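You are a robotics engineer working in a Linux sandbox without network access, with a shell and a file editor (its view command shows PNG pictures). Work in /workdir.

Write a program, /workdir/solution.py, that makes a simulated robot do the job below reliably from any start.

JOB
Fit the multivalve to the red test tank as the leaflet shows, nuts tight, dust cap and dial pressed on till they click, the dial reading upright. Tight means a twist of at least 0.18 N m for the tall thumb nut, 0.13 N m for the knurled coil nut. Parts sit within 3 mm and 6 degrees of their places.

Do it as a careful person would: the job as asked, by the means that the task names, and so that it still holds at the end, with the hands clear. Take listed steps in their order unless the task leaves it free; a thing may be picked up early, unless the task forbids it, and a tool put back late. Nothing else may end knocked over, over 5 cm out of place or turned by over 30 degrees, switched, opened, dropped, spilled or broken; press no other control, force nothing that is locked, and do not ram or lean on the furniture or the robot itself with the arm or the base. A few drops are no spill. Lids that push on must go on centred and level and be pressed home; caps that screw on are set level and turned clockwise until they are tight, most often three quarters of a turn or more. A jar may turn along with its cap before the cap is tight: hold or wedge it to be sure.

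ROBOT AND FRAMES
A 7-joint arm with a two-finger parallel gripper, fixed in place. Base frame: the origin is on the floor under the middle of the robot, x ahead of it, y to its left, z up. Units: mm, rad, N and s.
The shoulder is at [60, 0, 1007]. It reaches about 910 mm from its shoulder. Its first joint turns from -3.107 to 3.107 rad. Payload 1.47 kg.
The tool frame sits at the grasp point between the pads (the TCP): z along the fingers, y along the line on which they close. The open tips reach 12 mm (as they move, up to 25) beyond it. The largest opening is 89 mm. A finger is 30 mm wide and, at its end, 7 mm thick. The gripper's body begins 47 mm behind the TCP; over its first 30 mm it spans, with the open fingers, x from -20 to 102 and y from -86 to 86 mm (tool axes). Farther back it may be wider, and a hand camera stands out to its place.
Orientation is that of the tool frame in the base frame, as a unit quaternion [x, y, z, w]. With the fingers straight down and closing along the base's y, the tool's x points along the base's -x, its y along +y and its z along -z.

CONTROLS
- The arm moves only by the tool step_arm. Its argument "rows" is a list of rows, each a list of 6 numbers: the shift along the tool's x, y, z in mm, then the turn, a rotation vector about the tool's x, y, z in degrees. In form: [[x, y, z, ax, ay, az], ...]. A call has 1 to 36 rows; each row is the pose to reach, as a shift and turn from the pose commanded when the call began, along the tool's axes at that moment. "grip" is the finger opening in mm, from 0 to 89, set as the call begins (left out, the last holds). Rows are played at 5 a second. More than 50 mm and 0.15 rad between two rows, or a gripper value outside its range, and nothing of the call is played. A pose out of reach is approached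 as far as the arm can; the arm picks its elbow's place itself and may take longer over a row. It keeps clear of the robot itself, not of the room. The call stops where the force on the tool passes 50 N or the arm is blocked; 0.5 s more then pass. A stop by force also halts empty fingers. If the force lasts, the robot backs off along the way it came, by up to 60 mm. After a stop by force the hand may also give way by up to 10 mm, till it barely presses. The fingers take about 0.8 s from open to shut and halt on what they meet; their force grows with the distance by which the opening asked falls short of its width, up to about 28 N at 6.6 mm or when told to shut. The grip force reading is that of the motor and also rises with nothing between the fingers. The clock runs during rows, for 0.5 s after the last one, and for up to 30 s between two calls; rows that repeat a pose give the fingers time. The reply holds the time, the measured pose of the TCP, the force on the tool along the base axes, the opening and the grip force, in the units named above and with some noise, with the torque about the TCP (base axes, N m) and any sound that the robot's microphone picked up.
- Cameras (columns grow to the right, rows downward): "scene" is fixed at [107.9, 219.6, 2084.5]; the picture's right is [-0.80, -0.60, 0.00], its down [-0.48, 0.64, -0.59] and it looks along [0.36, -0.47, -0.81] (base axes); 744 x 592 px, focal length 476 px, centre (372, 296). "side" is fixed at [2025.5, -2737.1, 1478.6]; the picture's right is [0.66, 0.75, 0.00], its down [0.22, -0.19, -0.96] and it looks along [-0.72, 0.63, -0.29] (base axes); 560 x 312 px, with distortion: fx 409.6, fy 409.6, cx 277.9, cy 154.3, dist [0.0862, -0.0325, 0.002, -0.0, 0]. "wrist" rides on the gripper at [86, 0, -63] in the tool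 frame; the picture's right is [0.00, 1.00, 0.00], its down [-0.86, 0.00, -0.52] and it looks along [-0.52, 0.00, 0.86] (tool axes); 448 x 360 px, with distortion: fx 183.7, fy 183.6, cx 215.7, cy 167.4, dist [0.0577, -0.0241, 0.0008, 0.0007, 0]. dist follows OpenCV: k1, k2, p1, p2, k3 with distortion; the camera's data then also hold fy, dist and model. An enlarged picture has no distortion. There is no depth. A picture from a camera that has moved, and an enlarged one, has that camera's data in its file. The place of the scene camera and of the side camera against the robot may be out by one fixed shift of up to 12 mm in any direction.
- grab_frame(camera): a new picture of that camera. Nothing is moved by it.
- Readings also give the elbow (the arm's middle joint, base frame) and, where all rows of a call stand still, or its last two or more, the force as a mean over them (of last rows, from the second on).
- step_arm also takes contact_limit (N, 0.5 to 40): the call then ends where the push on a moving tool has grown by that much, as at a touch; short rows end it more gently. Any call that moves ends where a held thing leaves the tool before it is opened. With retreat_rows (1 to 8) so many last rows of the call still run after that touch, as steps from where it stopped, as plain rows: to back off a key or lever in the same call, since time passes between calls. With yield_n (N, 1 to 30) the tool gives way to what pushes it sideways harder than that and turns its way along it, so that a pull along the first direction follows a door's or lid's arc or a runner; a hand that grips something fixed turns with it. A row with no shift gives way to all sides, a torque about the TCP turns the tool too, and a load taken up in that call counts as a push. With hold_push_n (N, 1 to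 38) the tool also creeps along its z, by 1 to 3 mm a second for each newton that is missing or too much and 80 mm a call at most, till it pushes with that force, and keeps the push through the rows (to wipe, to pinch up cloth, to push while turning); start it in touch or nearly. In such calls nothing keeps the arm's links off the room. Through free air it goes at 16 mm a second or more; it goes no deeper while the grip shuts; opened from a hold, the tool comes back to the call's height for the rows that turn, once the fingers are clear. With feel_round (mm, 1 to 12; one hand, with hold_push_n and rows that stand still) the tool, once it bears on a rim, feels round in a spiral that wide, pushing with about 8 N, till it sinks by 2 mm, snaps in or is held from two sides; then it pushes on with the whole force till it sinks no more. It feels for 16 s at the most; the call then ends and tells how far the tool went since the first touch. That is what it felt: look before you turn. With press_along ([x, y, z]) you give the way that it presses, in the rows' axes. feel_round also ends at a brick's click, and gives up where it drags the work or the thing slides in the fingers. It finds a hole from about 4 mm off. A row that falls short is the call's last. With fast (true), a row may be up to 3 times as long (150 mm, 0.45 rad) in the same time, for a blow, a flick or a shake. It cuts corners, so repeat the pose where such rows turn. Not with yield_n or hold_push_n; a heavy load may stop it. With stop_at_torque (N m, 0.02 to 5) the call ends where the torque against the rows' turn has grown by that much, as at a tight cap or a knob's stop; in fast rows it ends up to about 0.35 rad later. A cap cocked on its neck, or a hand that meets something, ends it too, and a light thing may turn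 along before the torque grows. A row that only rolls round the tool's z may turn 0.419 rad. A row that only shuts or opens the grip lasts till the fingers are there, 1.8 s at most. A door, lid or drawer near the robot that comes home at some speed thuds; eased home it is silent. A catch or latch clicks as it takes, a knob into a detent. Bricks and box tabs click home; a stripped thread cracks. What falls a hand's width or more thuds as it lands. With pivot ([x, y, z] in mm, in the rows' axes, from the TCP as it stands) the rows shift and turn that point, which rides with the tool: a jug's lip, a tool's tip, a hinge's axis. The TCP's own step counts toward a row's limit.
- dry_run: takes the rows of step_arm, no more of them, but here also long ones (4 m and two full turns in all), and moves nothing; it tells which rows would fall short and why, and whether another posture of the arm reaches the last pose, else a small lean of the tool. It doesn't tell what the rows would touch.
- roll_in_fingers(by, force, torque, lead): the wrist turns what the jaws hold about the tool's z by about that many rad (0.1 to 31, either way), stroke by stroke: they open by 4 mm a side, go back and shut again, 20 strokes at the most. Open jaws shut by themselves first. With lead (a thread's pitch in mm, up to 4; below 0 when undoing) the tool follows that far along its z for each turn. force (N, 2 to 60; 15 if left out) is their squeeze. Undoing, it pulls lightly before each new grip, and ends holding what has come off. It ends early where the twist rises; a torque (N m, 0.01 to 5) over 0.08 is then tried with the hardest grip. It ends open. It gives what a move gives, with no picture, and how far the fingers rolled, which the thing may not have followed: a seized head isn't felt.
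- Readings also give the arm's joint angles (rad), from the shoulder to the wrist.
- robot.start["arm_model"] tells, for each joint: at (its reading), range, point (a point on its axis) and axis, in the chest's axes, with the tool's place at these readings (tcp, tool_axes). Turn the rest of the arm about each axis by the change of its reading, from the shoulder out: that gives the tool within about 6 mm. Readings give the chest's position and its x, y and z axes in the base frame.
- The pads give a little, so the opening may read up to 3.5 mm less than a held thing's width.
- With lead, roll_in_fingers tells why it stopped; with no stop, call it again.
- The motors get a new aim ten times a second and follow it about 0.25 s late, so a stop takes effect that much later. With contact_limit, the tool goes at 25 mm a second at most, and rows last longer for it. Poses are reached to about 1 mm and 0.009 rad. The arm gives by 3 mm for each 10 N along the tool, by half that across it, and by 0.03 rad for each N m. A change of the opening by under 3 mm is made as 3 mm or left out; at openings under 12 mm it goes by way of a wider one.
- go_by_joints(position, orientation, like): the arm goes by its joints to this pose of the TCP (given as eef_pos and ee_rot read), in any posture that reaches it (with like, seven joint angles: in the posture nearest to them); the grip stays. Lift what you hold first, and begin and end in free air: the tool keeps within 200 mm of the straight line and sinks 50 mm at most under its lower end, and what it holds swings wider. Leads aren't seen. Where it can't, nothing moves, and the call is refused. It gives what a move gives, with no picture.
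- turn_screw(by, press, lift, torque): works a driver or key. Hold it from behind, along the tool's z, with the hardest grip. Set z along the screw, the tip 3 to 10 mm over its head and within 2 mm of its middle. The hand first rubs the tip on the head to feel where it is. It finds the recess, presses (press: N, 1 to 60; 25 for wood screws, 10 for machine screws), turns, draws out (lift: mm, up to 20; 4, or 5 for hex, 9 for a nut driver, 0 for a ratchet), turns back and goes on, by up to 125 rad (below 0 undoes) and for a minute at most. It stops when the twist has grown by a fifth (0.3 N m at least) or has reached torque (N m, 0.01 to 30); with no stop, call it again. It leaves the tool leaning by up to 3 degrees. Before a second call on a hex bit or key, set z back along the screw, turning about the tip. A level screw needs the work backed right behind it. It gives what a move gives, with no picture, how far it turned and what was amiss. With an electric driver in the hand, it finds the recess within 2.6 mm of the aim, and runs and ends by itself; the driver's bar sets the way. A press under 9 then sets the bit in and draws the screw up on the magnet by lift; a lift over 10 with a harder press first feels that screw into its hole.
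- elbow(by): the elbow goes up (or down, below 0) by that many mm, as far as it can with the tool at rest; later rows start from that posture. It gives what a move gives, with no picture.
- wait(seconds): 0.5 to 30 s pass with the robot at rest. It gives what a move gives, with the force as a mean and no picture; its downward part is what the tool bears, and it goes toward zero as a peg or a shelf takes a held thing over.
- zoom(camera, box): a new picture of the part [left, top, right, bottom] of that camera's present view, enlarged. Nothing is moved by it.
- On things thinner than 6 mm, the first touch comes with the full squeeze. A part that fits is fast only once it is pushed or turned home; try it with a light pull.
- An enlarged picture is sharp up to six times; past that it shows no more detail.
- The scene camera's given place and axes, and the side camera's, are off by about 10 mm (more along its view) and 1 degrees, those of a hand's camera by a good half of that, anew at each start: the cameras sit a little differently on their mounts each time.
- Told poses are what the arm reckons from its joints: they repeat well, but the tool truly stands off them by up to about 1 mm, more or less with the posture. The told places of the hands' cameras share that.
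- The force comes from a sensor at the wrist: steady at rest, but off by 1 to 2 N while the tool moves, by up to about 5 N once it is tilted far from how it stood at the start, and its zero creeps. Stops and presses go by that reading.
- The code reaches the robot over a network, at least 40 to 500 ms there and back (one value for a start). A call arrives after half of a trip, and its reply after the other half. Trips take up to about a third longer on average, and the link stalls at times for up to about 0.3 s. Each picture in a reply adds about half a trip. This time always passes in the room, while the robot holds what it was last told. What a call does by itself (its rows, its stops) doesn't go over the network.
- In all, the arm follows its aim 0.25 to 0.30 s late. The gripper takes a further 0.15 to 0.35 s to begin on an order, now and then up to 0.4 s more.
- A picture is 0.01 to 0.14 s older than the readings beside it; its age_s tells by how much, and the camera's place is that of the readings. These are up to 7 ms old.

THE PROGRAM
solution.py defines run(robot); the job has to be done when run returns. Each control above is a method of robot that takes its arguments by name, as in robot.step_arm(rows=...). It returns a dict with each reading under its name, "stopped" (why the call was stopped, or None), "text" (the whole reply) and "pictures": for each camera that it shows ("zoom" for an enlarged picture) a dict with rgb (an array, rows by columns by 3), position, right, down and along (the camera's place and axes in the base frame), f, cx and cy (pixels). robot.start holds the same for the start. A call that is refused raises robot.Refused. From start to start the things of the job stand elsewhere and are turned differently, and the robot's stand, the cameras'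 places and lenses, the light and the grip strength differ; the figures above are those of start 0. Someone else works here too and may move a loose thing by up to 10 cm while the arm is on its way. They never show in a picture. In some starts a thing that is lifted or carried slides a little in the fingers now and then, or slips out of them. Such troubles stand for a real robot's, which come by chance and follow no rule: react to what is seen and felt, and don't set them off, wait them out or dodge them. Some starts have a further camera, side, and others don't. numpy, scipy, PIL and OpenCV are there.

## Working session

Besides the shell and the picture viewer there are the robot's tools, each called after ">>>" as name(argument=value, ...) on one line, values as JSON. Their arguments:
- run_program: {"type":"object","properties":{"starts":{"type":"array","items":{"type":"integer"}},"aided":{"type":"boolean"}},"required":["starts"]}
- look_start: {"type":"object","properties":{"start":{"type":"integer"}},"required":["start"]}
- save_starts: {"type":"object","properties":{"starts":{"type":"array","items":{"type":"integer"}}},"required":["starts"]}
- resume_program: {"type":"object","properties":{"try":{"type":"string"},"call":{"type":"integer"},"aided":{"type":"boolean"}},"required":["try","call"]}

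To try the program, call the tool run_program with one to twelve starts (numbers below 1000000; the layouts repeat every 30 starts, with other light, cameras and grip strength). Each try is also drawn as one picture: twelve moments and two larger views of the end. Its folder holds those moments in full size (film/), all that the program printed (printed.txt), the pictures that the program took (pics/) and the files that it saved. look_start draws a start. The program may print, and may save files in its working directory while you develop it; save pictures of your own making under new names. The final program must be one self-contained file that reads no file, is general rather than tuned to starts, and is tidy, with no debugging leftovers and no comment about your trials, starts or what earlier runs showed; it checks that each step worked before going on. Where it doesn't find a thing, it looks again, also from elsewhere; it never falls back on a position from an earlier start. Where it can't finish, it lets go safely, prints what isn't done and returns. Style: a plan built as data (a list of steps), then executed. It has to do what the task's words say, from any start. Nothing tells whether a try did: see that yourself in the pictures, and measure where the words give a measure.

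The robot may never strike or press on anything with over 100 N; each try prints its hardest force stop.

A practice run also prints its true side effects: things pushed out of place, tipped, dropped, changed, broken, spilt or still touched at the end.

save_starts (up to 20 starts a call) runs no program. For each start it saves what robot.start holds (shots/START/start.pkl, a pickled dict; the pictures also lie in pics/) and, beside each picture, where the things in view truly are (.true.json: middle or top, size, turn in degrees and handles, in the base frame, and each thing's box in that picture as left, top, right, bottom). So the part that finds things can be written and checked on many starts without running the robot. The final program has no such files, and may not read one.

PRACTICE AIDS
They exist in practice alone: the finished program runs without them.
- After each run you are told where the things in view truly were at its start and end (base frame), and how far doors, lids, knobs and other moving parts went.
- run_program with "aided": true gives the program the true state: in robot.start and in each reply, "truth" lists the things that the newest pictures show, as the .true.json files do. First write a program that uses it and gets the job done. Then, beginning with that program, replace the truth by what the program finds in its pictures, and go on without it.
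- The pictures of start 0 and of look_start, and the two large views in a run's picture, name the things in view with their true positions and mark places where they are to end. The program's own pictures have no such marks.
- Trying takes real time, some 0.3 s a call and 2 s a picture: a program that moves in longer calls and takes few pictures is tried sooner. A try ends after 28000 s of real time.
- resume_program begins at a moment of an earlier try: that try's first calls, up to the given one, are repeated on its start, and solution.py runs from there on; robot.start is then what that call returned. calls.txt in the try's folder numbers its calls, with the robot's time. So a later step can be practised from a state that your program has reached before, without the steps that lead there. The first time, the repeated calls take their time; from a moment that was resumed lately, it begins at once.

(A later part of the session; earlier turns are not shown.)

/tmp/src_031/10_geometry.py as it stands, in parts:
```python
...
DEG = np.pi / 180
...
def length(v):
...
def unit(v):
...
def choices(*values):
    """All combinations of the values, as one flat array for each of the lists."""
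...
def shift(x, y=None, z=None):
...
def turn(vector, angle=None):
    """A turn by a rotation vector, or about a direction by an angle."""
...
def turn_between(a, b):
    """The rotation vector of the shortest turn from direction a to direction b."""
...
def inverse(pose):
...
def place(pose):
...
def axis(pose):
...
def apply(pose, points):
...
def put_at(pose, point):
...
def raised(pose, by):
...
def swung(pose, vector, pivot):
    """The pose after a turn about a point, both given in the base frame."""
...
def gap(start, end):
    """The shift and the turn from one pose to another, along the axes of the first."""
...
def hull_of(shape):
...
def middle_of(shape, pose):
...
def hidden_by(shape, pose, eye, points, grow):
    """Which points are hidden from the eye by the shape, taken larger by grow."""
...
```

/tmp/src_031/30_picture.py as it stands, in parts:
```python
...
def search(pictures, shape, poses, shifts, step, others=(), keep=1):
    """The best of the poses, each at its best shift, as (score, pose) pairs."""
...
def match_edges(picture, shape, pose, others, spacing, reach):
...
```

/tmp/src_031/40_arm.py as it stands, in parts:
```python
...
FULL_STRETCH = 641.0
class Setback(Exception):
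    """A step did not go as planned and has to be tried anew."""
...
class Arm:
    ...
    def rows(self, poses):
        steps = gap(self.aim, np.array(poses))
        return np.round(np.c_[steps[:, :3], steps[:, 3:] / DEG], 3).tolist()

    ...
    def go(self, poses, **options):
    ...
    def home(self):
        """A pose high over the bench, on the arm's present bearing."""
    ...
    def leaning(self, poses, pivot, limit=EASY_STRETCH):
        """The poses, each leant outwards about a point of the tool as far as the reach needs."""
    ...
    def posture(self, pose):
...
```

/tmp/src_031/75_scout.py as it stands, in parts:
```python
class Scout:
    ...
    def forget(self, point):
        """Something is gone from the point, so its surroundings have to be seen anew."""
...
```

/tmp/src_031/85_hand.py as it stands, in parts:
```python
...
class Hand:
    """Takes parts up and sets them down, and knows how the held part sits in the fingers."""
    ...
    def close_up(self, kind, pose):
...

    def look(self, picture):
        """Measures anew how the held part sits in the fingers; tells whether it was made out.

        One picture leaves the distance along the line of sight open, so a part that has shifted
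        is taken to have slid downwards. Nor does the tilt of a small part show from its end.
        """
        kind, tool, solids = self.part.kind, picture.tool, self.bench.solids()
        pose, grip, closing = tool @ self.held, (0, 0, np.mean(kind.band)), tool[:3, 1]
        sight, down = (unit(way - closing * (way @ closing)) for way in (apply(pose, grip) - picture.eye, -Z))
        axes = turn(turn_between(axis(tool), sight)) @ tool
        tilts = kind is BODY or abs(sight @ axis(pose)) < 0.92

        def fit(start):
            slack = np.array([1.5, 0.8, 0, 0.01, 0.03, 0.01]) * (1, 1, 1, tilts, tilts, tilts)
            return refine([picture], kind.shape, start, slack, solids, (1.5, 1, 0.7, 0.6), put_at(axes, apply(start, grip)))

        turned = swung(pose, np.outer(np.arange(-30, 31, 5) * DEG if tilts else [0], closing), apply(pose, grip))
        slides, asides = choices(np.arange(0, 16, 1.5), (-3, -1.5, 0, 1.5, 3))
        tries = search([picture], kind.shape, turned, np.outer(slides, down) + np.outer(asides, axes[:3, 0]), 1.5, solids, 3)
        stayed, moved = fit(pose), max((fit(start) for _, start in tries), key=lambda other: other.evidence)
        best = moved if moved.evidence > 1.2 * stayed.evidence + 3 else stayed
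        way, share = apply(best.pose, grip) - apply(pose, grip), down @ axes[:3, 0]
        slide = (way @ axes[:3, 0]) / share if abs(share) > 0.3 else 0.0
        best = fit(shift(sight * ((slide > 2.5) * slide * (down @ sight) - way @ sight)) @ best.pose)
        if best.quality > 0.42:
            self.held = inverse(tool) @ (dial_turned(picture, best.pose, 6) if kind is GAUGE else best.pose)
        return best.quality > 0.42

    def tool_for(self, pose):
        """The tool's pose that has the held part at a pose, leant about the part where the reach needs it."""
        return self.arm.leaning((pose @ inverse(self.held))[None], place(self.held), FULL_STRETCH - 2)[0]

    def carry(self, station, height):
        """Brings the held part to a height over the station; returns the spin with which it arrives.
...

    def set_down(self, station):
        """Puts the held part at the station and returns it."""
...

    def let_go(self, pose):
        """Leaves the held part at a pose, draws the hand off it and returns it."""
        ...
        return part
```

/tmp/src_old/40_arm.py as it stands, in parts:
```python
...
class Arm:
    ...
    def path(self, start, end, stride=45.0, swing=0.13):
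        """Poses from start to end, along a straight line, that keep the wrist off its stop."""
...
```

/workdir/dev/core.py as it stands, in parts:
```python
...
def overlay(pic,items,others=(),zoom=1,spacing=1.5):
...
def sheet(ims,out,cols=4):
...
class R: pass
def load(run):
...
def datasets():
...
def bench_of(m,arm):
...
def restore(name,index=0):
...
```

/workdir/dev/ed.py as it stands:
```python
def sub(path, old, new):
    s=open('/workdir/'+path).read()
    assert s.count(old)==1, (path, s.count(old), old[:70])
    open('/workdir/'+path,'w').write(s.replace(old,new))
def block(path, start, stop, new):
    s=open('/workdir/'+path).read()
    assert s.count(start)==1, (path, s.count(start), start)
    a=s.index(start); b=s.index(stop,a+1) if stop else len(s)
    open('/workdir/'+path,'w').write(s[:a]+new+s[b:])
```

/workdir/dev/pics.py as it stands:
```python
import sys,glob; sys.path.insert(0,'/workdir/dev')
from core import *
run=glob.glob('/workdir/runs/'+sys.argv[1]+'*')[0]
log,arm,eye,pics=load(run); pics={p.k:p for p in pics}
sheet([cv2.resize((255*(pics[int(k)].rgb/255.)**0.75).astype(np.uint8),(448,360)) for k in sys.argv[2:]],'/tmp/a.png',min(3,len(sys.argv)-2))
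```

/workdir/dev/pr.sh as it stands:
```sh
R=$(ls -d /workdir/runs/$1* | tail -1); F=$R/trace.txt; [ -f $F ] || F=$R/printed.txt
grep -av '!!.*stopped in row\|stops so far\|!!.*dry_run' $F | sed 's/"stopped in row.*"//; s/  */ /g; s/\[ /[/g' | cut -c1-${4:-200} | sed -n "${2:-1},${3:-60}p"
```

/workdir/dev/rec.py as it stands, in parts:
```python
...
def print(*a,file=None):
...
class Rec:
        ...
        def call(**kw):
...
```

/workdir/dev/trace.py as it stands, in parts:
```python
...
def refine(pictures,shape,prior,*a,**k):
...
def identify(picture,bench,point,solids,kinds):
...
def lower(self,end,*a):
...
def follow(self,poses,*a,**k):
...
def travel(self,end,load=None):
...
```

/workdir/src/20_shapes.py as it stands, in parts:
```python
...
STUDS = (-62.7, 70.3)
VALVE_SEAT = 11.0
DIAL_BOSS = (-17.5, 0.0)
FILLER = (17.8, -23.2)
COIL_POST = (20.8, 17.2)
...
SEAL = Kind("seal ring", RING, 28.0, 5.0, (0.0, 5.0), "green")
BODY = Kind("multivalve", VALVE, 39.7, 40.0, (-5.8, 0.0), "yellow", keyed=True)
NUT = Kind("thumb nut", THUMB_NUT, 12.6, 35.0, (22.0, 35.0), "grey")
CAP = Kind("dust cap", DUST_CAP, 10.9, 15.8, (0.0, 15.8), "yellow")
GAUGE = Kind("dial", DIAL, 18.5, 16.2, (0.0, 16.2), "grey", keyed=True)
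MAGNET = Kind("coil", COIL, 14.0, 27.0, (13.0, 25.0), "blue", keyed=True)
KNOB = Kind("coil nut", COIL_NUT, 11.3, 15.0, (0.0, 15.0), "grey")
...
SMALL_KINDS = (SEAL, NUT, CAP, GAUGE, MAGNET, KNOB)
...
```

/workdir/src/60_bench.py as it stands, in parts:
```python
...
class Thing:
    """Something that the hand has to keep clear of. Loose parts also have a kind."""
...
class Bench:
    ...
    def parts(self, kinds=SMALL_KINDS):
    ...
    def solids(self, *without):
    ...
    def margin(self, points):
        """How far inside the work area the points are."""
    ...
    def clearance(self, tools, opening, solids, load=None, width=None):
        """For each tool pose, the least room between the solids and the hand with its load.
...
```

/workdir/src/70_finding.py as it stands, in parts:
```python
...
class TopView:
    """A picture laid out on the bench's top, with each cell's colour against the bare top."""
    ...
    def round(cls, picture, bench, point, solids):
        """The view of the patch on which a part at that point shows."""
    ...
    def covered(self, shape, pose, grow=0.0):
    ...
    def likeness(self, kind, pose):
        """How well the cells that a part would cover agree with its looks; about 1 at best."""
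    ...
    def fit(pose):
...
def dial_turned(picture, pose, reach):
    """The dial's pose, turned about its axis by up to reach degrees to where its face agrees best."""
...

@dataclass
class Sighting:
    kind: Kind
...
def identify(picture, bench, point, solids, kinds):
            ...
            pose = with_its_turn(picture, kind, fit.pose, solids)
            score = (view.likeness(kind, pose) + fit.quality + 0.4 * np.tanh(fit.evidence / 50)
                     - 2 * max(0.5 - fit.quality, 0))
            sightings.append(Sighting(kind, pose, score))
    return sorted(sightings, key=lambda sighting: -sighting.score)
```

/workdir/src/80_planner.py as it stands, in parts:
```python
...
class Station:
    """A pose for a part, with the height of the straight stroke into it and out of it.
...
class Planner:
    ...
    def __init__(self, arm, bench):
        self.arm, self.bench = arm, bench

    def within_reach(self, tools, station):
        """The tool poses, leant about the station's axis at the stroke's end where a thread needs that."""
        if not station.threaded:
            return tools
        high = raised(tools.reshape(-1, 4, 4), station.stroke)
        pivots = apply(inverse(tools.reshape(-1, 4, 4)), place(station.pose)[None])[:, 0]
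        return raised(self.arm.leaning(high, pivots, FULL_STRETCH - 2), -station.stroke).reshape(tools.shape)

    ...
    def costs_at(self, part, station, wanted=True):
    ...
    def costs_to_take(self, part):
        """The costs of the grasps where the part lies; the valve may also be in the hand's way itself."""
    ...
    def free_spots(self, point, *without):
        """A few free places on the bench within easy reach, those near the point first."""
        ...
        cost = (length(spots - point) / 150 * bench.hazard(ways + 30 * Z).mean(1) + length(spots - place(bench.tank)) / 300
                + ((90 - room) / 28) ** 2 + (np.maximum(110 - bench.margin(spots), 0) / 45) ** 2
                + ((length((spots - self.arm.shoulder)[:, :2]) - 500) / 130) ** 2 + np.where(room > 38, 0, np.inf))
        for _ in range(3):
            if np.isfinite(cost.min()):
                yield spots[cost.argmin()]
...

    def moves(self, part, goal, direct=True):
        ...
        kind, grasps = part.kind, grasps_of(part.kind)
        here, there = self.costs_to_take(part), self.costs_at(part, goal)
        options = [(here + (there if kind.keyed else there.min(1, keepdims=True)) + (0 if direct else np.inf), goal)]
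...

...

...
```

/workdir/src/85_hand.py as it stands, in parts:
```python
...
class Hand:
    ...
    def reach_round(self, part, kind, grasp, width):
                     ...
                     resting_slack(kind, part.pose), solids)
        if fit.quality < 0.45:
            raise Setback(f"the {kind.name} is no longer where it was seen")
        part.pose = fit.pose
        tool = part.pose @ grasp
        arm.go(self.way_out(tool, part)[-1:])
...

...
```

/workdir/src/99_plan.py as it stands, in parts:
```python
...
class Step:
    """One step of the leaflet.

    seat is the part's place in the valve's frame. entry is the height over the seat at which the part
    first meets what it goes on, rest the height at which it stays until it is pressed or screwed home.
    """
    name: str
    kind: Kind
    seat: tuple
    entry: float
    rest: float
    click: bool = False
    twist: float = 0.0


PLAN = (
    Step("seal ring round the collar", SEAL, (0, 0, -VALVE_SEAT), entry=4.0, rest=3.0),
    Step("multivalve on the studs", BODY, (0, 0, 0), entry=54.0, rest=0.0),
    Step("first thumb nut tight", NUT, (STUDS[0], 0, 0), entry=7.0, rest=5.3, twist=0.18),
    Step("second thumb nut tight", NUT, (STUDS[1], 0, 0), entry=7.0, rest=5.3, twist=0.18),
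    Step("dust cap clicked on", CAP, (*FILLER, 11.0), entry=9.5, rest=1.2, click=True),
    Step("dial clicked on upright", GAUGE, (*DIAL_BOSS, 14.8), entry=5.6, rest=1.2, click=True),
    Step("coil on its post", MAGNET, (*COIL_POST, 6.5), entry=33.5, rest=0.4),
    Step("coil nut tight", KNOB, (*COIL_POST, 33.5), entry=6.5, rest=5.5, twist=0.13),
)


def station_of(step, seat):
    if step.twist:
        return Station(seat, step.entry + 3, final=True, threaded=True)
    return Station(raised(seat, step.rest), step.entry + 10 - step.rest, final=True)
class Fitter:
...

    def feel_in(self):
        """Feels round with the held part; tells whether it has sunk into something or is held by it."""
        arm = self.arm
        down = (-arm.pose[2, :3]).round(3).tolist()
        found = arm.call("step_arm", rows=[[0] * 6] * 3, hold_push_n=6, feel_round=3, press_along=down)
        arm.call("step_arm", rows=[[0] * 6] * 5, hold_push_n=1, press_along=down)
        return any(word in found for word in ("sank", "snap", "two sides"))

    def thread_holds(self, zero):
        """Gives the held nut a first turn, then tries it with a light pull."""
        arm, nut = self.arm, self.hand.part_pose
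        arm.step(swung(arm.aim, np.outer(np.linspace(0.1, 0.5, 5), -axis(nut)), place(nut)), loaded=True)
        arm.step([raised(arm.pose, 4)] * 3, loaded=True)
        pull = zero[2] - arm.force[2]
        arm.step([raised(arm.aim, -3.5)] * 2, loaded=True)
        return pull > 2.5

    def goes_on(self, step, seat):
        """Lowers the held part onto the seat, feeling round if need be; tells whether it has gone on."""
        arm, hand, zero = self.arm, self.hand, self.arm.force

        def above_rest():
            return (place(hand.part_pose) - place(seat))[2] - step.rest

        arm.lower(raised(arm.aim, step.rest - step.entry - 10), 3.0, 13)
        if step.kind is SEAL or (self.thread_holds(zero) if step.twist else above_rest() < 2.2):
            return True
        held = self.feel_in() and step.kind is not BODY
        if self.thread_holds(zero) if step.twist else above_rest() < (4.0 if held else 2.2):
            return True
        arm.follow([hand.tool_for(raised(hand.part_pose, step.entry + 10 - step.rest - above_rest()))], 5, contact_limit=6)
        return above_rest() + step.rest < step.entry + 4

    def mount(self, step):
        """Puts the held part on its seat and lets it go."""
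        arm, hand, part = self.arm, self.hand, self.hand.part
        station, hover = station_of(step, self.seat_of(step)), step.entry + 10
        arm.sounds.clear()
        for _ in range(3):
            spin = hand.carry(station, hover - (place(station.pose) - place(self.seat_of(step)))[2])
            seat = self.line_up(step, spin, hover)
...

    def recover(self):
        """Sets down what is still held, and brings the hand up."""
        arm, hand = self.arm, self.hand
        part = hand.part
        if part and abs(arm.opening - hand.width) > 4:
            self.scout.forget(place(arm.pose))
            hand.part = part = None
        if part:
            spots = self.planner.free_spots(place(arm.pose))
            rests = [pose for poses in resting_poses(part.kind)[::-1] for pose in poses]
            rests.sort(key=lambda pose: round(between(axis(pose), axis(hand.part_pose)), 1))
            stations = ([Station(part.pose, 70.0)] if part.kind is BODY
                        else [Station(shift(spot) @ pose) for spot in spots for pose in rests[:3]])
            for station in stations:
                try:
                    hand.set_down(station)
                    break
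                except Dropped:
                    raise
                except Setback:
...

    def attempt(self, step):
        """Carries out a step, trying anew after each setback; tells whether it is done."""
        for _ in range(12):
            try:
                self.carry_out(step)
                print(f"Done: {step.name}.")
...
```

View /tmp/a.png

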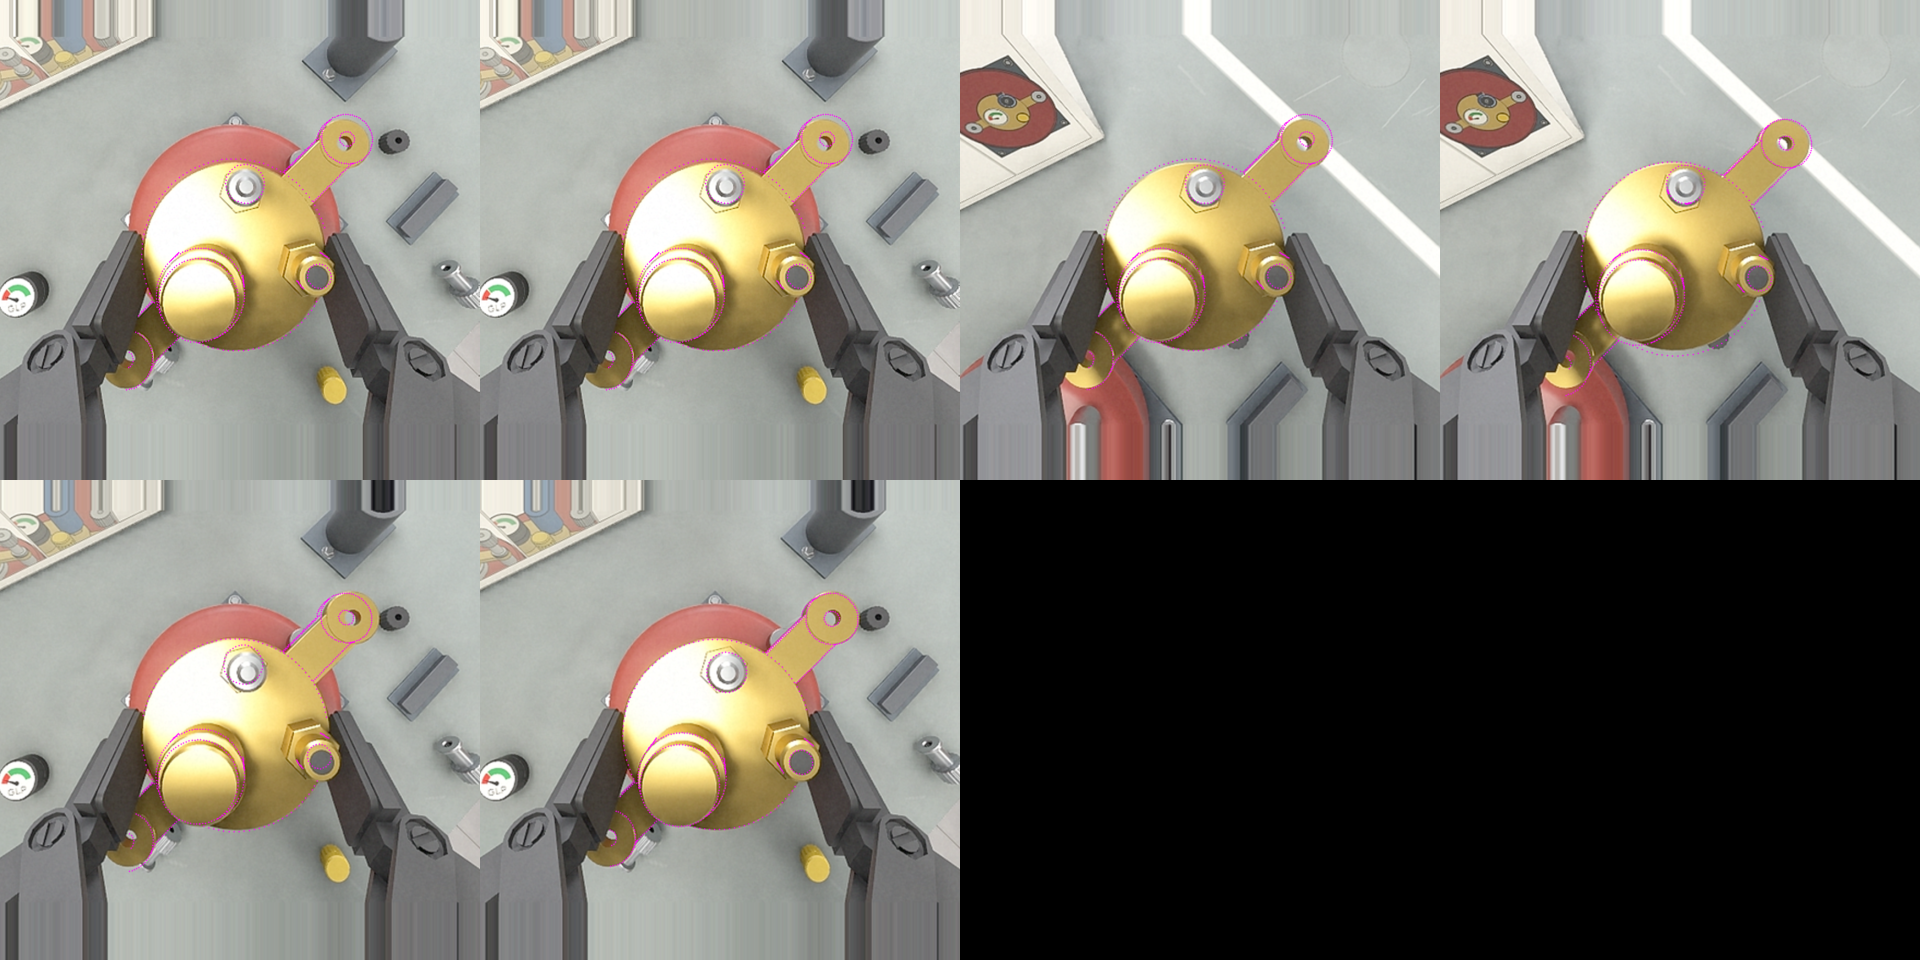

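```bash
cd /workdir && cat > /tmp/d.py <<'EOF'
import sys; sys.path.insert(0,'/workdir/dev')
from core import *
ims=[]
def stats(p,bench,pt,sol):
    S=identify(p,bench,pt,sol,SMALL_KINDS); s=S[0]; v=TopView.round(p,bench,pt,sol)
    ins=v.covered(s.kind.shape,s.pose,-0.5)&v.free; allc=v.covered(s.kind.shape,s.pose,-0.5)
    f=refine([p],s.kind.shape,s.pose,(.01,)*6,sol,(0.6,))
    print(s.kind.name,round(axis(s.pose)[2]),'score %.2f like %.2f q %.2f n %d free %.2f'%(s.score,v.likeness(s.kind,s.pose),f.quality,f.count,ins.sum()/allc.sum()),'light',np.percentile(v.light[ins],[10,50,90]),'busy %.2f'%v.busy[ins].mean())
    return s
log,arm,eye,pics,bench=restore('034_start7')
for k,xy in ((59,(-42,93)),(61,(-44,82)),(74,(-46,81)),(21,(-186,-31))):
    p=pics[k]; pt=apply(bench.tank,(*xy,-60)); sol=bench.solids(*[t for t in bench.parts() if length(t.middle-pt)<20])
    s=stats(p,bench,pt,sol); ims.append(overlay(p,[(s.kind.shape,s.pose)],sol))
sheet(ims,'/tmp/a.png',4)
for s,m,arm,eye,P in datasets():
    bench=bench_of(m,arm)
    for l in m['looks']:
        if l[0] in('top',) and l[2]['name'] in('knurled coil nut',): stats(P[l[1]],bench,np.array(l[2]['centre'],float),bench.solids())
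EOF
python3 /tmp/d.py
```

```text
dial 0 score 1.46 like 0.56 q 0.55 n 262 free 0.37 light [-0.68 -0.53 -0.45] busy 0.12
dial 0 score 1.45 like 0.67 q 0.49 n 260 free 0.39 light [-0.62 -0.46 -0.37] busy 0.11
coil nut 0 score 1.24 like 0.55 q 0.50 n 133 free 0.37 light [-0.62 -0.53 -0.43] busy 0.14
coil nut 1 score 1.94 like 0.67 q 0.89 n 152 free 1.00 light [-1.3  -0.5  -0.44] busy 0.29
coil nut 1 score 1.75 like 0.56 q 0.88 n 88 free 1.00 light [-0.47 -0.34 -0.31] busy 0.28
coil nut 1 score 1.85 like 0.65 q 0.88 n 88 free 1.00 light [-0.33 -0.26 -0.19] busy 0.25
coil nut 1 score 1.89 like 0.72 q 0.86 n 88 free 1.00 light [-0.55 -0.51 -0.44] busy 0.29
coil nut 1 score 1.76 like 0.62 q 0.84 n 88 free 1.00 light [-0.18 -0.13 -0.09] busy 0.18
coil nut 1 score 1.77 like 0.61 q 0.86 n 88 free 1.00 light [-0.29 -0.19 -0.12] busy 0.20
coil nut 1 score 1.96 like 0.75 q 0.89 n 88 free 1.00 light [-0.37 -0.33 -0.27] busy 0.21
coil nut 1 score 1.90 like 0.71 q 0.87 n 88 free 1.00 light [-0.32 -0.27 -0.22] busy 0.18
coil nut 1 score 1.77 like 0.65 q 0.82 n 88 free 1.00 light [-0.31 -0.26 -0.22] busy 0.20
coil nut 1 score 1.72 like 0.54 q 0.86 n 88 free 1.00 light [-0.29 -0.19 -0.11] busy 0.18
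coil nut 1 score 1.92 like 0.74 q 0.87 n 88 free 1.00 light [-0.45 -0.42 -0.36] busy 0.27
```

View /tmp/a.png

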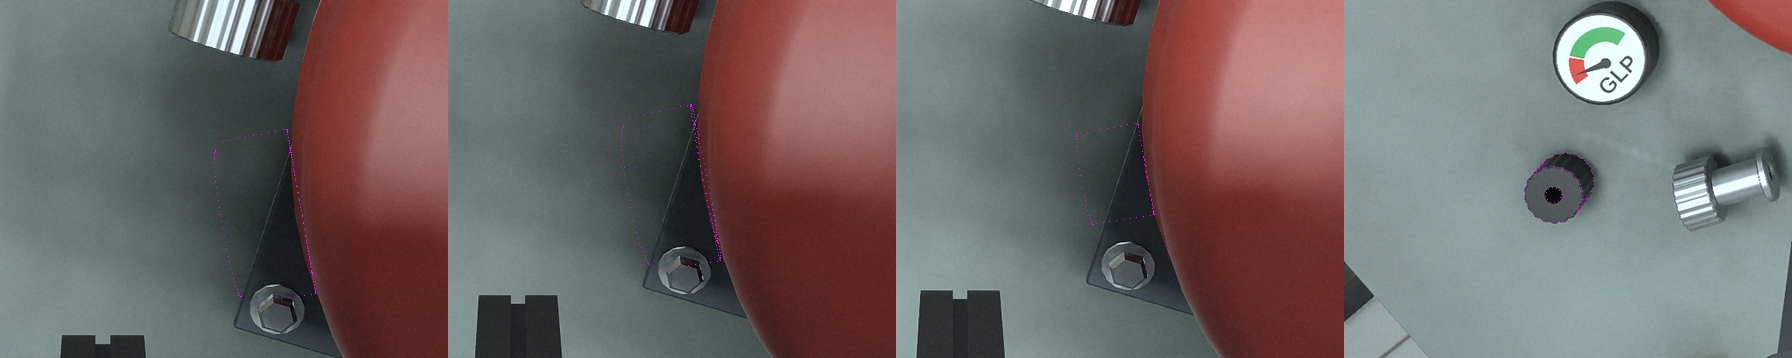

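```bash
cd /workdir && cat > /tmp/e4.py <<'EOF'
import sys; sys.path.insert(0,'/workdir/dev')
from ed import *
sub('src/40_arm.py','''        steps = gap(self.aim, np.array(poses))
        return''','''        """The poses as rows; a turn that grows beyond half a turn goes on the same way round."""
        steps = gap(self.aim, np.array(poses))
        for last, step in zip(steps[:-1, 3:], steps[1:, 3:]):
            other = step - 2 * np.pi * unit(step)
            if length(other - last) < length(step - last):
                step[:] = other
        return''')
sub('src/70_finding.py','''            score = (view.likeness(kind, pose) + fit.quality + 0.4 * np.tanh(fit.evidence / 50)
                     - 2 * max(0.5 - fit.quality, 0))
''','''            score = (view.likeness(kind, pose) + fit.quality + 0.4 * np.tanh(fit.evidence / 50)
                     - 2 * max(0.5 - own_support(picture, shape, pose, solids), 0))
''')
sub('src/70_finding.py','''@dataclass
class Sighting:''','''def own_support(picture, shape, pose, solids):
    """The support of those edges that cannot be the outlines of other things."""
    match = match_edges(picture, shape, pose, solids, 1.0, 0.6)
    points = apply(pose, match.points)
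    own = ~np.any([hidden_by(*solid, picture.eye, points, 2.0) for solid in solids], 0)
    return match.support[own].sum() / (own.sum() + 5)


@dataclass
class Sighting:''')
sub('src/80_planner.py','(np.maximum(110 - bench.margin(spots), 0) / 45) ** 2','(np.maximum(110 - bench.margin(spots), 0) / 30) ** 2')
sub('src/80_planner.py','''        self.arm, self.bench = arm, bench

''','''        self.arm, self.bench = arm, bench
        self.variety = 0.0
        self.random = np.random.default_rng(0)

    def varied(self, costs):
        """The costs, shaken by as much as the setbacks so far call for another choice."""
        return costs + self.variety * self.random.random(costs.shape)

''')
sub('src/80_planner.py','''        for _ in range(3):
            if np.isfinite(cost.min()):''','''        cost = self.varied(cost)
        for _ in range(3):
            if np.isfinite(cost.min()):''')
sub('src/80_planner.py','here, there = self.costs_to_take(part), self.costs_at(part, goal)','here, there = self.varied(self.costs_to_take(part)), self.costs_at(part, goal)')
sub('src/99_plan.py','''        for _ in range(12):
            try:
                self.carry_out(step)''','''        for tries in range(12):
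            self.planner.variety = np.clip(tries - 2, 0, 4)
            try:
                self.carry_out(step)''')
sub('src/85_hand.py','''        if fit.quality < 0.45:
            raise Setback(f"the {kind.name} is no longer where it was seen")
        part.pose = fit.pose
''','''        if fit.count > 40:
            if fit.quality < 0.45:
                raise Setback(f"the {kind.name} is no longer where it was seen")
            part.pose = fit.pose
''')
EOF
python3 /tmp/e4.py; python3 /tmp/d.py | head -6; grep -a -B6 -A6 'SHORT' runs/033_start1/printed.txt | sed 's/  */ /g' | cut -c1-260; grep -ac SHORT runs/034*/trace.txt | tr '\n' ' '
```

```text
dial 0 score 0.88 like 0.56 q 0.55 n 262 free 0.37 light [-0.68 -0.53 -0.45] busy 0.12
dial 0 score 0.87 like 0.67 q 0.49 n 260 free 0.39 light [-0.62 -0.46 -0.37] busy 0.11
dial 0 score 0.63 like 0.62 q 0.44 n 267 free 0.54 light [-0.58 -0.43 -0.35] busy 0.09
coil nut 1 score 1.94 like 0.67 q 0.89 n 152 free 1.00 light [-1.3  -0.5  -0.44] busy 0.29
coil nut 1 score 1.75 like 0.56 q 0.88 n 88 free 1.00 light [-0.47 -0.34 -0.31] busy 0.28
coil nut 1 score 1.85 like 0.65 q 0.88 n 88 free 1.00 light [-0.33 -0.26 -0.19] busy 0.25
[149 t389] see [-130, 6] [('coil', 1, 2.25), ('coil', 0, 1.43)]
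[150 t389] see [-150, 73] [('thumb nut', 0, 1.92), ('thumb nut', 1, 1.24)]
[150 t389] take thumb nut [-149, 73] lean 0 w25 -> ([-207, 35], 0)
[155 t400] reach_round q0.70 n290 [ 0.1 0.5 -1.2 -0.8 0.1 0. ] TRUE-EST [1.2 0.4 0.2] tilt 90/90
[157 t404] lower False left [-0.19 0.25 -0.45] dF [ 0.1 0. -0.2]
[159 t407] took 25.5
[161 t412] SHORT [ 0.36 2.54 -11.17 -0.41 0.24 -0.16] at [537.7 304.7 796.2] [0.267, 0.56, 0.335, 1.829, -0.248, 0.785, -0.845] [-4.2 -5.2 17.2]
Setback: the arm did not get through: it fell short.
[162 t414] SHORT [ 0.26 -2.08 10.99 0.49 -0.16 0.16] at [535.7 305. 833.2] [0.257, 0.496, 0.356, 1.81, -0.215, 0.874, -0.859] [-0.2 0. -0.2]
[165 t420] visit [-226, 56] 250 True
[174 t420] see [131, -89] [('thumb nut', 0, 1.3), ('dial', 0, 0.9)]
[177 t432] visit [-208, -48] 250 True
[181 t438] visit [-236, 178] 250 True
[189 t438] see [193, -157] [('coil nut', 0, 1.21), ('thumb nut', 0, 0.44)]
 !! 193 step_arm ['heard: thud', 'stopped in row 10: the held thing left the tool; the commanded pose is now the measured one']
runs/034_start10/trace.txt:0 runs/034_start12/trace.txt:0 runs/034_start15/trace.txt:0 runs/034_start16/trace.txt:0 runs/034_start18/trace.txt:0 runs/034_start3/trace.txt:0 runs/034_start31/trace.txt:0 runs/034_start37/trace.txt:0 runs/034_start39/trace.txt:0 runs/034_start45/trace.txt:0 runs/034_start7/trace.txt:0 runs/034_start8/trace.txt:0 
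```

```bash
cd /workdir && python3 - <<'EOF'
import sys; sys.path.insert(0,'/workdir/dev')
from core import *
log=pickle.load(open('/workdir/runs/033_start1/log.pkl','rb'))
for k in range(155,167):
    n,kw,r=log[k]; print(k,n,len(kw.get('rows',[])),kw.get('grip'),r.get('eef_pos'),r.get('opening'),r.get('finger_force'),r.get('contact_force'),[ (o['centre'],o['tilt']) for o in r.get('truth') or [] if 'thumb' in o['name'] and o['centre'][1]>200])
EOF
python3 dev/pics.py 033_start1 155 166 178
```

```text
155 zoom 0 None None None None None [([603.0, 264.0, 753.0], 90)]
156 step_arm 2 None [612.3, 264.2, 797.1] 40.7 0.1 [-0.2, 0.1, 0.3] [([603.0, 264.0, 753.0], 90)]
157 step_arm 8 None [612.6, 264.1, 772.7] 40.7 0.0 [-0.1, 0.1, 0.1] [([603.0, 264.0, 753.0], 90)]
158 step_arm 2 0.0 [612.8, 264.1, 773.0] 25.5 27.9 [-0.3, 0.0, 0.2] [([603.0, 264.0, 753.0], 90)]
159 step_arm 2 None [613.1, 264.2, 779.2] 25.5 28.2 [-0.1, 0.0, -0.3] [([603.0, 264.0, 759.0], 90)]
160 dry_run 16 None None None None None [([603.0, 264.0, 759.0], 90)]
161 step_arm 17 None [537.7, 304.7, 796.2] 20.9 27.5 [-4.2, -5.2, 17.2] [([538.0, 310.0, 758.0], 179)]
162 step_arm 7 None [535.7, 305.0, 833.2] 20.9 28.4 [-0.2, 0.0, -0.2] [([535.0, 310.0, 795.0], 180)]
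163 step_arm 2 0.0 [535.7, 304.9, 833.0] 20.9 27.9 [-0.3, 0.0, -0.2] [([535.0, 310.0, 794.0], 180)]
164 dry_run 16 None None None None None [([535.0, 310.0, 794.0], 180)]
165 step_arm 17 None [495.6, 250.3, 906.0] 20.9 27.9 [-0.3, -0.7, 0.0] [([508.0, 260.0, 870.0], 164)]
166 grab_frame 0 None None None None None [([508.0, 260.0, 870.0], 164)]
```

View /tmp/a.png

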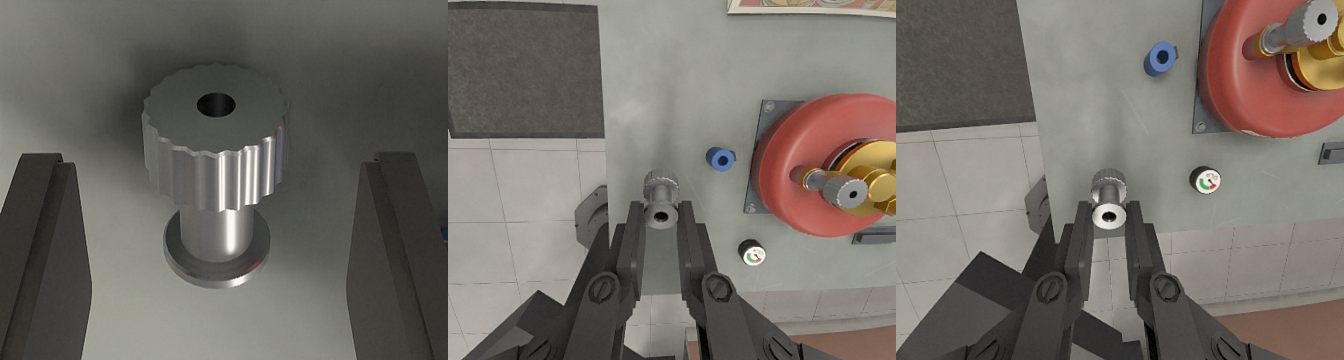

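```bash
cd /workdir && cp src/85_hand.py /tmp/85_old.py && cat > /tmp/e5.py <<'EOF'
import sys; sys.path.insert(0,'/workdir/dev')
from ed import *
block('src/85_hand.py','    def look(self, picture):','    def tool_for(self','''    def look(self, picture):
        """Measures anew how the held part sits in the fingers; tells whether it was made out.

        Where the part's size leaves its distance open, a part that has shifted is taken to
        have slid downwards. The tilt of a small part does not show from its end.
        """
        kind, tool, solids = self.part.kind, picture.tool, self.bench.solids()
        pose, grip, closing = tool @ self.held, (0, 0, np.mean(kind.band)), tool[:3, 1]
        sight, down = (unit(way - closing * (way @ closing)) for way in (apply(pose, grip) - picture.eye, -Z))
        axes = turn(turn_between(axis(tool), sight)) @ tool
        tilts = kind is BODY or abs(sight @ axis(pose)) < 0.92

        def fit(start, depth=3.0):
            slack = np.array([1.5, 0.8, depth, 0.01, 0.03, 0.01]) * (1, 1, 1, tilts, tilts, tilts)
            return refine([picture], kind.shape, start, slack, solids, (1.5, 1, 0.7, 0.6), put_at(axes, apply(start, grip)))

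        turned = swung(pose, np.outer(np.arange(-30, 31, 5) * DEG if tilts else [0], closing), apply(pose, grip))
        slides, asides = choices(np.arange(0, 16, 1.5), (-3, -1.5, 0, 1.5, 3))
        tries = search([picture], kind.shape, turned, np.outer(slides, down) + np.outer(asides, axes[:3, 0]), 1.5, solids, 3)
        stayed, moved = fit(pose), max((fit(start) for _, start in tries), key=lambda other: other.evidence)
        best = moved if moved.evidence > 1.2 * stayed.evidence + 3 else stayed
        way, share = apply(best.pose, grip) - apply(pose, grip), down @ axes[:3, 0]
        slide = (way @ axes[:3, 0]) / share if abs(share) > 0.3 else 0.0
        doubt = 0.5 * length(apply(pose, grip) - picture.eye) / kind.radius
        depth = np.clip((slide > 2.5) * slide * (down @ sight) - way @ sight, -doubt, doubt)
        best = fit(shift(sight * depth) @ best.pose, 0.0)
        if best.quality > 0.42:
            self.held = inverse(tool) @ (dial_turned(picture, best.pose, 6) if kind is GAUGE else best.pose)
        return best.quality > 0.42

''')
EOF
python3 /tmp/e5.py; cat > dev/t12.py <<'EOF'
import sys; sys.path.insert(0,'/workdir/dev')
from core import *
K={k.name:k for k in SMALL_KINDS+(BODY,)}; rows={}
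for run in sorted(sum([glob.glob('/workdir/runs/%s*'%a) for a in sys.argv[1:]],[])):
    log,arm,eye,pics=load(run); m=pickle.load(open(run+'/meta.pkl','rb')); eye.mount[:]=m['mount']; pics={p.k:p for p in pics}
    for L in m['looks']:
        p=pics[L['k']]; kind=K[L['kind']]; b=R(); b.solids=lambda: [(globals()[n],q) for n,q in L['solids']]
        h=Hand(arm,eye,b,None); h.part=Thing(kind.shape,None,kind); h.held=L['before']; ok=h.look(p)
        c=(0,0,np.mean(kind.band)); d=apply(h.held,c)-apply(L['after'],c); q=[refine([p],kind.shape,p.tool@x,(.01,)*6,b.solids(),(0.6,)).quality for x in (L['after'],h.held)]
        tr=min(p.truth,key=lambda o:length(np.array(o['centre'])-apply(p.tool@h.held,c)))
        e=[(np.array(tr['centre'])-middle_of(kind.shape,p.tool@x))@p.tool[:3,:3] for x in (L['after'],h.held)]
        if length(d)>0.9 or not ok: print(run[-11:],L['k'],kind.name,ok,'d',d.round(1),'q',np.round(q,2),'err old',e[0].round(1),'new',e[1].round(1))
        rows.setdefault(kind.name,[]).append(q)
print({k:(len(v),np.mean(v,0).round(2)) for k,v in rows.items()})
EOF
(python3 dev/t12.py 033 034_start8 > /tmp/o1 &  python3 dev/t12.py 034_start1 034_start3 034_start4 >/tmp/o2; wait); cat /tmp/o1 /tmp/o2 | cut -c1-260
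```

```text
033_start14 46 thumb nut True d [ 0.7 -0.   0.8] q [0.72 0.62] err old [-0.  -0.1  0.9] new [-0.8 -0.1  0.1]
/034_start8 69 multivalve True d [-0.4  0.4  1.7] q [0.54 0.57] err old [-0.3 -0.4  3.7] new [-0.3 -0.9  1.8]
/034_start8 81 multivalve True d [-0.8 -0.1  0.5] q [0.48 0.58] err old [-2.  -0.9  1.7] new [-1.1 -0.9  1.3]
/034_start8 93 multivalve True d [-1.6 -0.1  0.6] q [0.36 0.59] err old [-2.4 -1.2  1.8] new [-0.9 -1.1  1.2]
/034_start8 96 multivalve True d [-0.7  0.1  1.6] q [0.46 0.59] err old [-1.3 -0.3  3.2] new [-0.9 -0.5  1.5]
{'thumb nut': (43, array([0.77, 0.77])), 'seal ring': (7, array([0.69, 0.7 ])), 'multivalve': (12, array([0.66, 0.7 ])), 'dust cap': (6, array([0.68, 0.68])), 'dial': (7, array([0.93, 0.94])), 'coil': (5, array([0.79, 0.79])), 'coil nut': (9, array([0.83, 0.83
034_start12 242 dust cap True d [-0.5  1.  -0.4] q [0.66 0.71] err old [-0.1  0.3  0.3] new [ 0.4 -0.7  0.8]
034_start16 452 coil True d [-0.5  1.7 -0.7] q [0.32 0.67] err old [0.1 1.  0.3] new [ 0.5 -0.6  1. ]
/034_start3 259 dust cap True d [-0.7  0.  -0.8] q [0.69 0.66] err old [-0.1 -1.4  0.6] new [ 0.6 -1.4  1.4]
034_start31 299 dust cap True d [0.5 1.  0.4] q [0.74 0.65] err old [ 0.5 -0.3  0.8] new [ 0.1 -1.3  0.4]
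{'seal ring': (9, array([0.66, 0.66])), 'multivalve': (9, array([0.72, 0.72])), 'thumb nut': (54, array([0.74, 0.74])), 'dust cap': (9, array([0.7 , 0.69])), 'dial': (9, array([0.94, 0.94])), 'coil': (12, array([0.75, 0.78])), 'coil nut': (9, array([0.82, 0.82
```

```bash
cd /workdir && cat > /tmp/e6.py <<'EOF'
import sys; sys.path.insert(0,'/workdir/dev')
from ed import *
sub('src/85_hand.py','''        slides, asides = choices(np.arange(0, 16, 1.5), (-3, -1.5, 0, 1.5, 3))
        tries = search([picture], kind.shape, turned, np.outer(slides, down) + np.outer(asides, axes[:3, 0]), 1.5, solids, 3)
''','''        shifts = np.transpose(choices(np.arange(0, 16, 1.5), (-3, -1.5, 0, 1.5, 3), (-1.5, 0, 1.5)))
        tries = search([picture], kind.shape, turned, shifts @ [down, axes[:3, 0], closing], 1.5, solids, 3)
''')
sub('src/85_hand.py','doubt = 0.5 * length(apply(pose, grip) - picture.eye) / kind.radius','doubt = 0.0 if kind is BODY else 0.5 * length(apply(pose, grip) - picture.eye) / kind.radius')
block('src/85_hand.py','    def set_down(self','    def let_go(self','''    def feel_in(self):
        """Feels round with the held part; tells whether it has sunk into something or is held by it."""
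        arm = self.arm
        down = (-arm.pose[2, :3]).round(3).tolist()
        found = arm.call("step_arm", rows=[[0] * 6] * 3, hold_push_n=6, feel_round=3, press_along=down)
        arm.call("step_arm", rows=[[0] * 6] * 5, hold_push_n=1, press_along=down)
        return any(word in found for word in ("sank", "snap", "two sides"))

    def set_down(self, station):
        """Puts the held part at the station and returns it."""
        arm, kind = self.arm, self.part.kind
        height = 68 if kind is BODY else 12
        pose = station.pose @ self.carry(station, height)
        if not self.look(self.close_up(kind, self.part_pose)):
            raise Setback(f"the {kind.name} has turned in the fingers")
        arm.go([self.tool_for(raised(pose, height - 3))])
        arm.lower(self.tool_for(raised(pose, -9)), 2.5, 13)
        if kind is BODY and place(self.part_pose)[2] > place(pose)[2] + 8:
            self.feel_in()
        if place(self.part_pose)[2] > place(pose)[2] + 8:
            arm.go([self.tool_for(raised(pose, height))], stride=12)
            raise Setback(f"the {kind.name} does not come down")
        return self.let_go(put_at(pose, np.r_[place(self.part_pose)[:2], place(pose)[2]]))

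    def put_aside(self):
        """Lays the held part on a free spot, however it hangs in the fingers."""
        arm, bench = self.arm, self.bench
        grip = apply(self.held, (0, 0, np.mean(self.part.kind.band)))
        size = length(apply(self.held, hull_of(self.part.shape)) - grip).max() + 5
        load = apply(inverse(arm.pose), apply(arm.pose, grip) + size * np.array([X, -X, Y, -Y, -Z]))
        spins = turn(Z, np.array([0, 1, -1, 2, -2, 3, -3, 4]) * 45 * DEG)
        for spot in self.planner.free_spots(place(arm.pose)):
            tools = shift(spot + (size + 8) * Z) @ spins @ put_at(arm.aim, np.zeros(3)) @ shift(-grip)
            for tool in tools[np.isfinite(arm.posture(tools).strain)]:
                depth = bench.clearance(tool[None], arm.opening, [])[1][0] - 1.5
                if bench.clearance(raised(tool, -depth)[None], 89, bench.solids())[0][0] > 0 and bench.travel(tool, load):
                    arm.lower(raised(tool, -depth), 2.5, depth)
                    arm.grip(arm.opening + 16)
                    self.part = None
                    arm.go(arm.leaning(raised(arm.aim, np.arange(8.0, 49, 8)), (0, 0, 20), FULL_STRETCH - 2))
                    return
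        raise Setback(f"there is no place for the {self.part.kind.name}")

''')
block('src/99_plan.py','    def feel_in(self):','    def thread_holds(self','')
sub('src/99_plan.py','''        if step.kind is SEAL or (self.thread_holds(zero) if step.twist else above_rest() < 2.2):
            return True
        held = self.feel_in() and step.kind is not BODY
        if self.thread_holds(zero) if step.twist else above_rest() < (4.0 if held else 2.2):
            return True
''','''        if self.thread_holds(zero) if step.twist else above_rest() < step.play:
            return True
        sunk = hand.feel_in()
        if self.thread_holds(zero) if step.twist else above_rest() < step.play + 2 * sunk:
            return True
''')
block('src/99_plan.py','    seat is the part','def station_of','''    seat is the part's place in the valve's frame. entry is the height over the seat at which the part
    first meets what it goes on, rest the height at which it stays until it is pressed or screwed home.
    A part that comes down to within play of its rest has gone on.
    """
    name: str
    kind: Kind
    seat: tuple
    entry: float
    rest: float
    play: float = 0.0
    click: bool = False
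    twist: float = 0.0


PLAN = (
    Step("seal ring round the collar", SEAL, (0, 0, -VALVE_SEAT), entry=4.0, rest=3.0, play=10.0),
    Step("multivalve on the studs", BODY, (0, 0, 0), entry=54.0, rest=0.0, play=4.0),
    Step("first thumb nut tight", NUT, (STUDS[0], 0, 0), entry=7.0, rest=5.3, twist=0.18),
    Step("second thumb nut tight", NUT, (STUDS[1], 0, 0), entry=7.0, rest=5.3, twist=0.18),
    Step("dust cap clicked on", CAP, (*FILLER, 11.0), entry=9.5, rest=1.2, play=3.0, click=True),
    Step("dial clicked on upright", GAUGE, (*DIAL_BOSS, 14.8), entry=5.6, rest=1.2, play=2.2, click=True),
    Step("coil on its post", MAGNET, (*COIL_POST, 6.5), entry=33.5, rest=0.4, play=6.0),
    Step("coil nut tight", KNOB, (*COIL_POST, 33.5), entry=6.5, rest=5.5, twist=0.13),
)


''')
block('src/99_plan.py','    def recover(self):','    def attempt(self','''    def recover(self):
        """Sets down what is still held, and brings the hand up."""
        arm, hand = self.arm, self.hand
        part = hand.part
        if part and arm.opening > 4:
            if part.kind is BODY:
                for _ in range(2):
                    with suppress(Setback):
                        hand.set_down(Station(self.scout.valve_place(), 70.0))
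                        return
            if arm.opening > 4:
                hand.put_aside()
        else:
            arm.follow(arm.leaning(raised(arm.aim, np.arange(8.0, 49, 8)), (0, 0, 20), FULL_STRETCH - 2))
        if part:
            hand.part = None
            self.scout.forget(place(arm.pose))

''')
sub('src/99_plan.py','self.scout.valve_place()','part.pose')
EOF
python3 /tmp/e6.py; grep -a -A14 'coil on its post real' runs/034_start16/trace.txt | sed 's/  */ /g' | cut -c1-150 | head -0; sh dev/pr.sh 034_start16 1 500 150 | sed -n '/===== coil on/,/Done: coil on/p' | grep -av 'base q\|trim\|lower'
```

```text
[347 t928] ===== coil on its post real 1074
[350 t934] visit [27, -132] 170 True
[354 t934] see [27, -132] [('coil', 1, 2.14), ('coil', 0, 1.14)]
[356 t946] visit [28, -132] 150 True
[357 t946] see [28, -132] [('coil', 1, 2.29), ('coil', 0, 1.78)]
[357 t946] take coil [27, -132] lean 0 w32 -> goal
[362 t957] reach_round q0.87 n243 [-1.1 1.1 0.1 0.2 0.2 0. ] TRUE-EST [1. -0.2 0.1] tilt 0/0 yaw 0
[366 t965] took 31.9
Setback: the part slipped out of the fingers.
[372 t976] visit [118, -64] 250 True
[374 t976] see [116, -194] [('coil', 1, 2.11), ('coil', 0, 1.57)]
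[376 t982] visit [116, -191] 170 True
[378 t982] see [116, -191] [('coil', 1, 2.14), ('coil', 0, 0.98)]
[380 t994] call go_by_joints {} [527.5 -107.7 1106.6] [-1.3 0.3 0.1]
[382 t1002] visit [117, -190] 150 True
[383 t1002] see [117, -190] [('coil', 1, 2.08), ('coil', 0, 1.69)]
[383 t1002] take coil [116, -191] lean 0 w28 -> goal
[388 t1011] reach_round q0.83 n285 [-0.9 0.2 0.1 0.1 0.4 -0. ] TRUE-EST [0.4 -0.9 0.1] tilt 0/0 yaw -1
[392 t1019] took 27.1
Setback: the part slipped out of the fingers.
[398 t1031] visit [174, -48] 250 True
[400 t1031] see [201, -53] [('coil', 0, 2.17), ('coil', -1, 1.41)]
[402 t1038] visit [199, -53] 170 True
[404 t1038] see [199, -53] [('coil', 0, 2.08), ('coil', -1, 0.51)]
[406 t1044] visit [199, -53] 150 True
[407 t1044] see [199, -53] [('coil', 0, 2.21), ('coil', -1, 1.56)]
[407 t1044] take coil [198, -53] lean 4 w27 -> ([131, -39], 0)
[412 t1054] reach_round q0.68 n160 [0. 1.4 0.8 1.4 0.3 -0. ] TRUE-EST [0.4 0.3 -1.8] tilt 90/89 yaw 169
[416 t1063] took 26.9
[419 t1067] in hand [0.12 0.21 0.14] [0.06 0.09 -0.05] q0.73 TRUE-EST [1.5 0.1 1.9] tilt 91/90 yaw 131
[423 t1075] let go [140, -50]
[423 t1075] take coil [140, -50] lean 53 w32 -> ([141, -49], 1)
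[428 t1086] reach_round q0.79 n151 [0. -0.7 -0.2 -0.5 0.2 0. ] TRUE-EST [0.6 -0. -1.2] tilt 90/90 yaw 89
[432 t1095] took 32.4
[436 t1103] in hand [-0.51 -0.69 -0.64] [0.24 -3.42 -0.17] q0.89 TRUE-EST [0.3 -0.1 1.2] tilt 1/3 yaw 28
[440 t1111] let go [142, -47]
[440 t1111] take coil [142, -47] lean 0 w28 -> goal
[445 t1121] reach_round q0.70 n285 [-0. -0.9 0.2 -0.2 0.1 0. ] TRUE-EST [0.4 0.1 0.2] tilt 0/0 yaw 29
[449 t1129] took 30.5
[452 t1136] in hand [0. 0. 0.] [0. 0. -0.] q0.32 TRUE-EST [0.1 1. 0.3] tilt 0/0 yaw 28
Setback: the coil has turned in the fingers.
[455 t1143] in hand [-0.56 1.73 -0.81] [-0.05 1.6 0. ] q0.69 TRUE-EST [-0.2 -0.5 1.2] tilt 0/2 yaw 28
[459 t1152] let go [-159, 85]
[462 t1158] visit [-159, 85] 170 True
[465 t1158] see [-159, 85] [('coil', 1, 2.18), ('coil', 0, 1.38)]
[467 t1165] visit [-161, 85] 150 True
[468 t1165] see [-161, 85] [('coil', 1, 2.28), ('coil', 0, 1.77)]
[468 t1165] take coil [-160, 84] lean 0 w28 -> goal
[473 t1175] reach_round q0.84 n285 [-0.3 0.7 0.2 0. 0. 0. ] TRUE-EST [0.6 0.4 0. ] tilt 0/0 yaw -0
[477 t1183] took 27.1
[480 t1190] in hand [-0.13 0.41 -0.19] [0.06 1.17 0.15] q0.75 TRUE-EST [1.5 0.6 0.9] tilt 0/1 yaw 0
[485 t1205] call step_arm {'hold_push_n': 6, 'feel_round': 3} stopped in row 3: it sank and bears again, or is held from t [659.2 74.9 864.3] [-2.12 -
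[486 t1207] call step_arm {'hold_push_n': 1} [659.1 74.7 864.3] [-0.7 0.11 0.09]
[488 t1211] let go [21, 19]
[489 t1211] check q0.81 n281 [0.3 -0.3 1.5 -0. 0. -0.9] TRUE-EST [0.3 -0.3 -1.5] tilt 0/0 yaw 1
Done: coil on its post.
```

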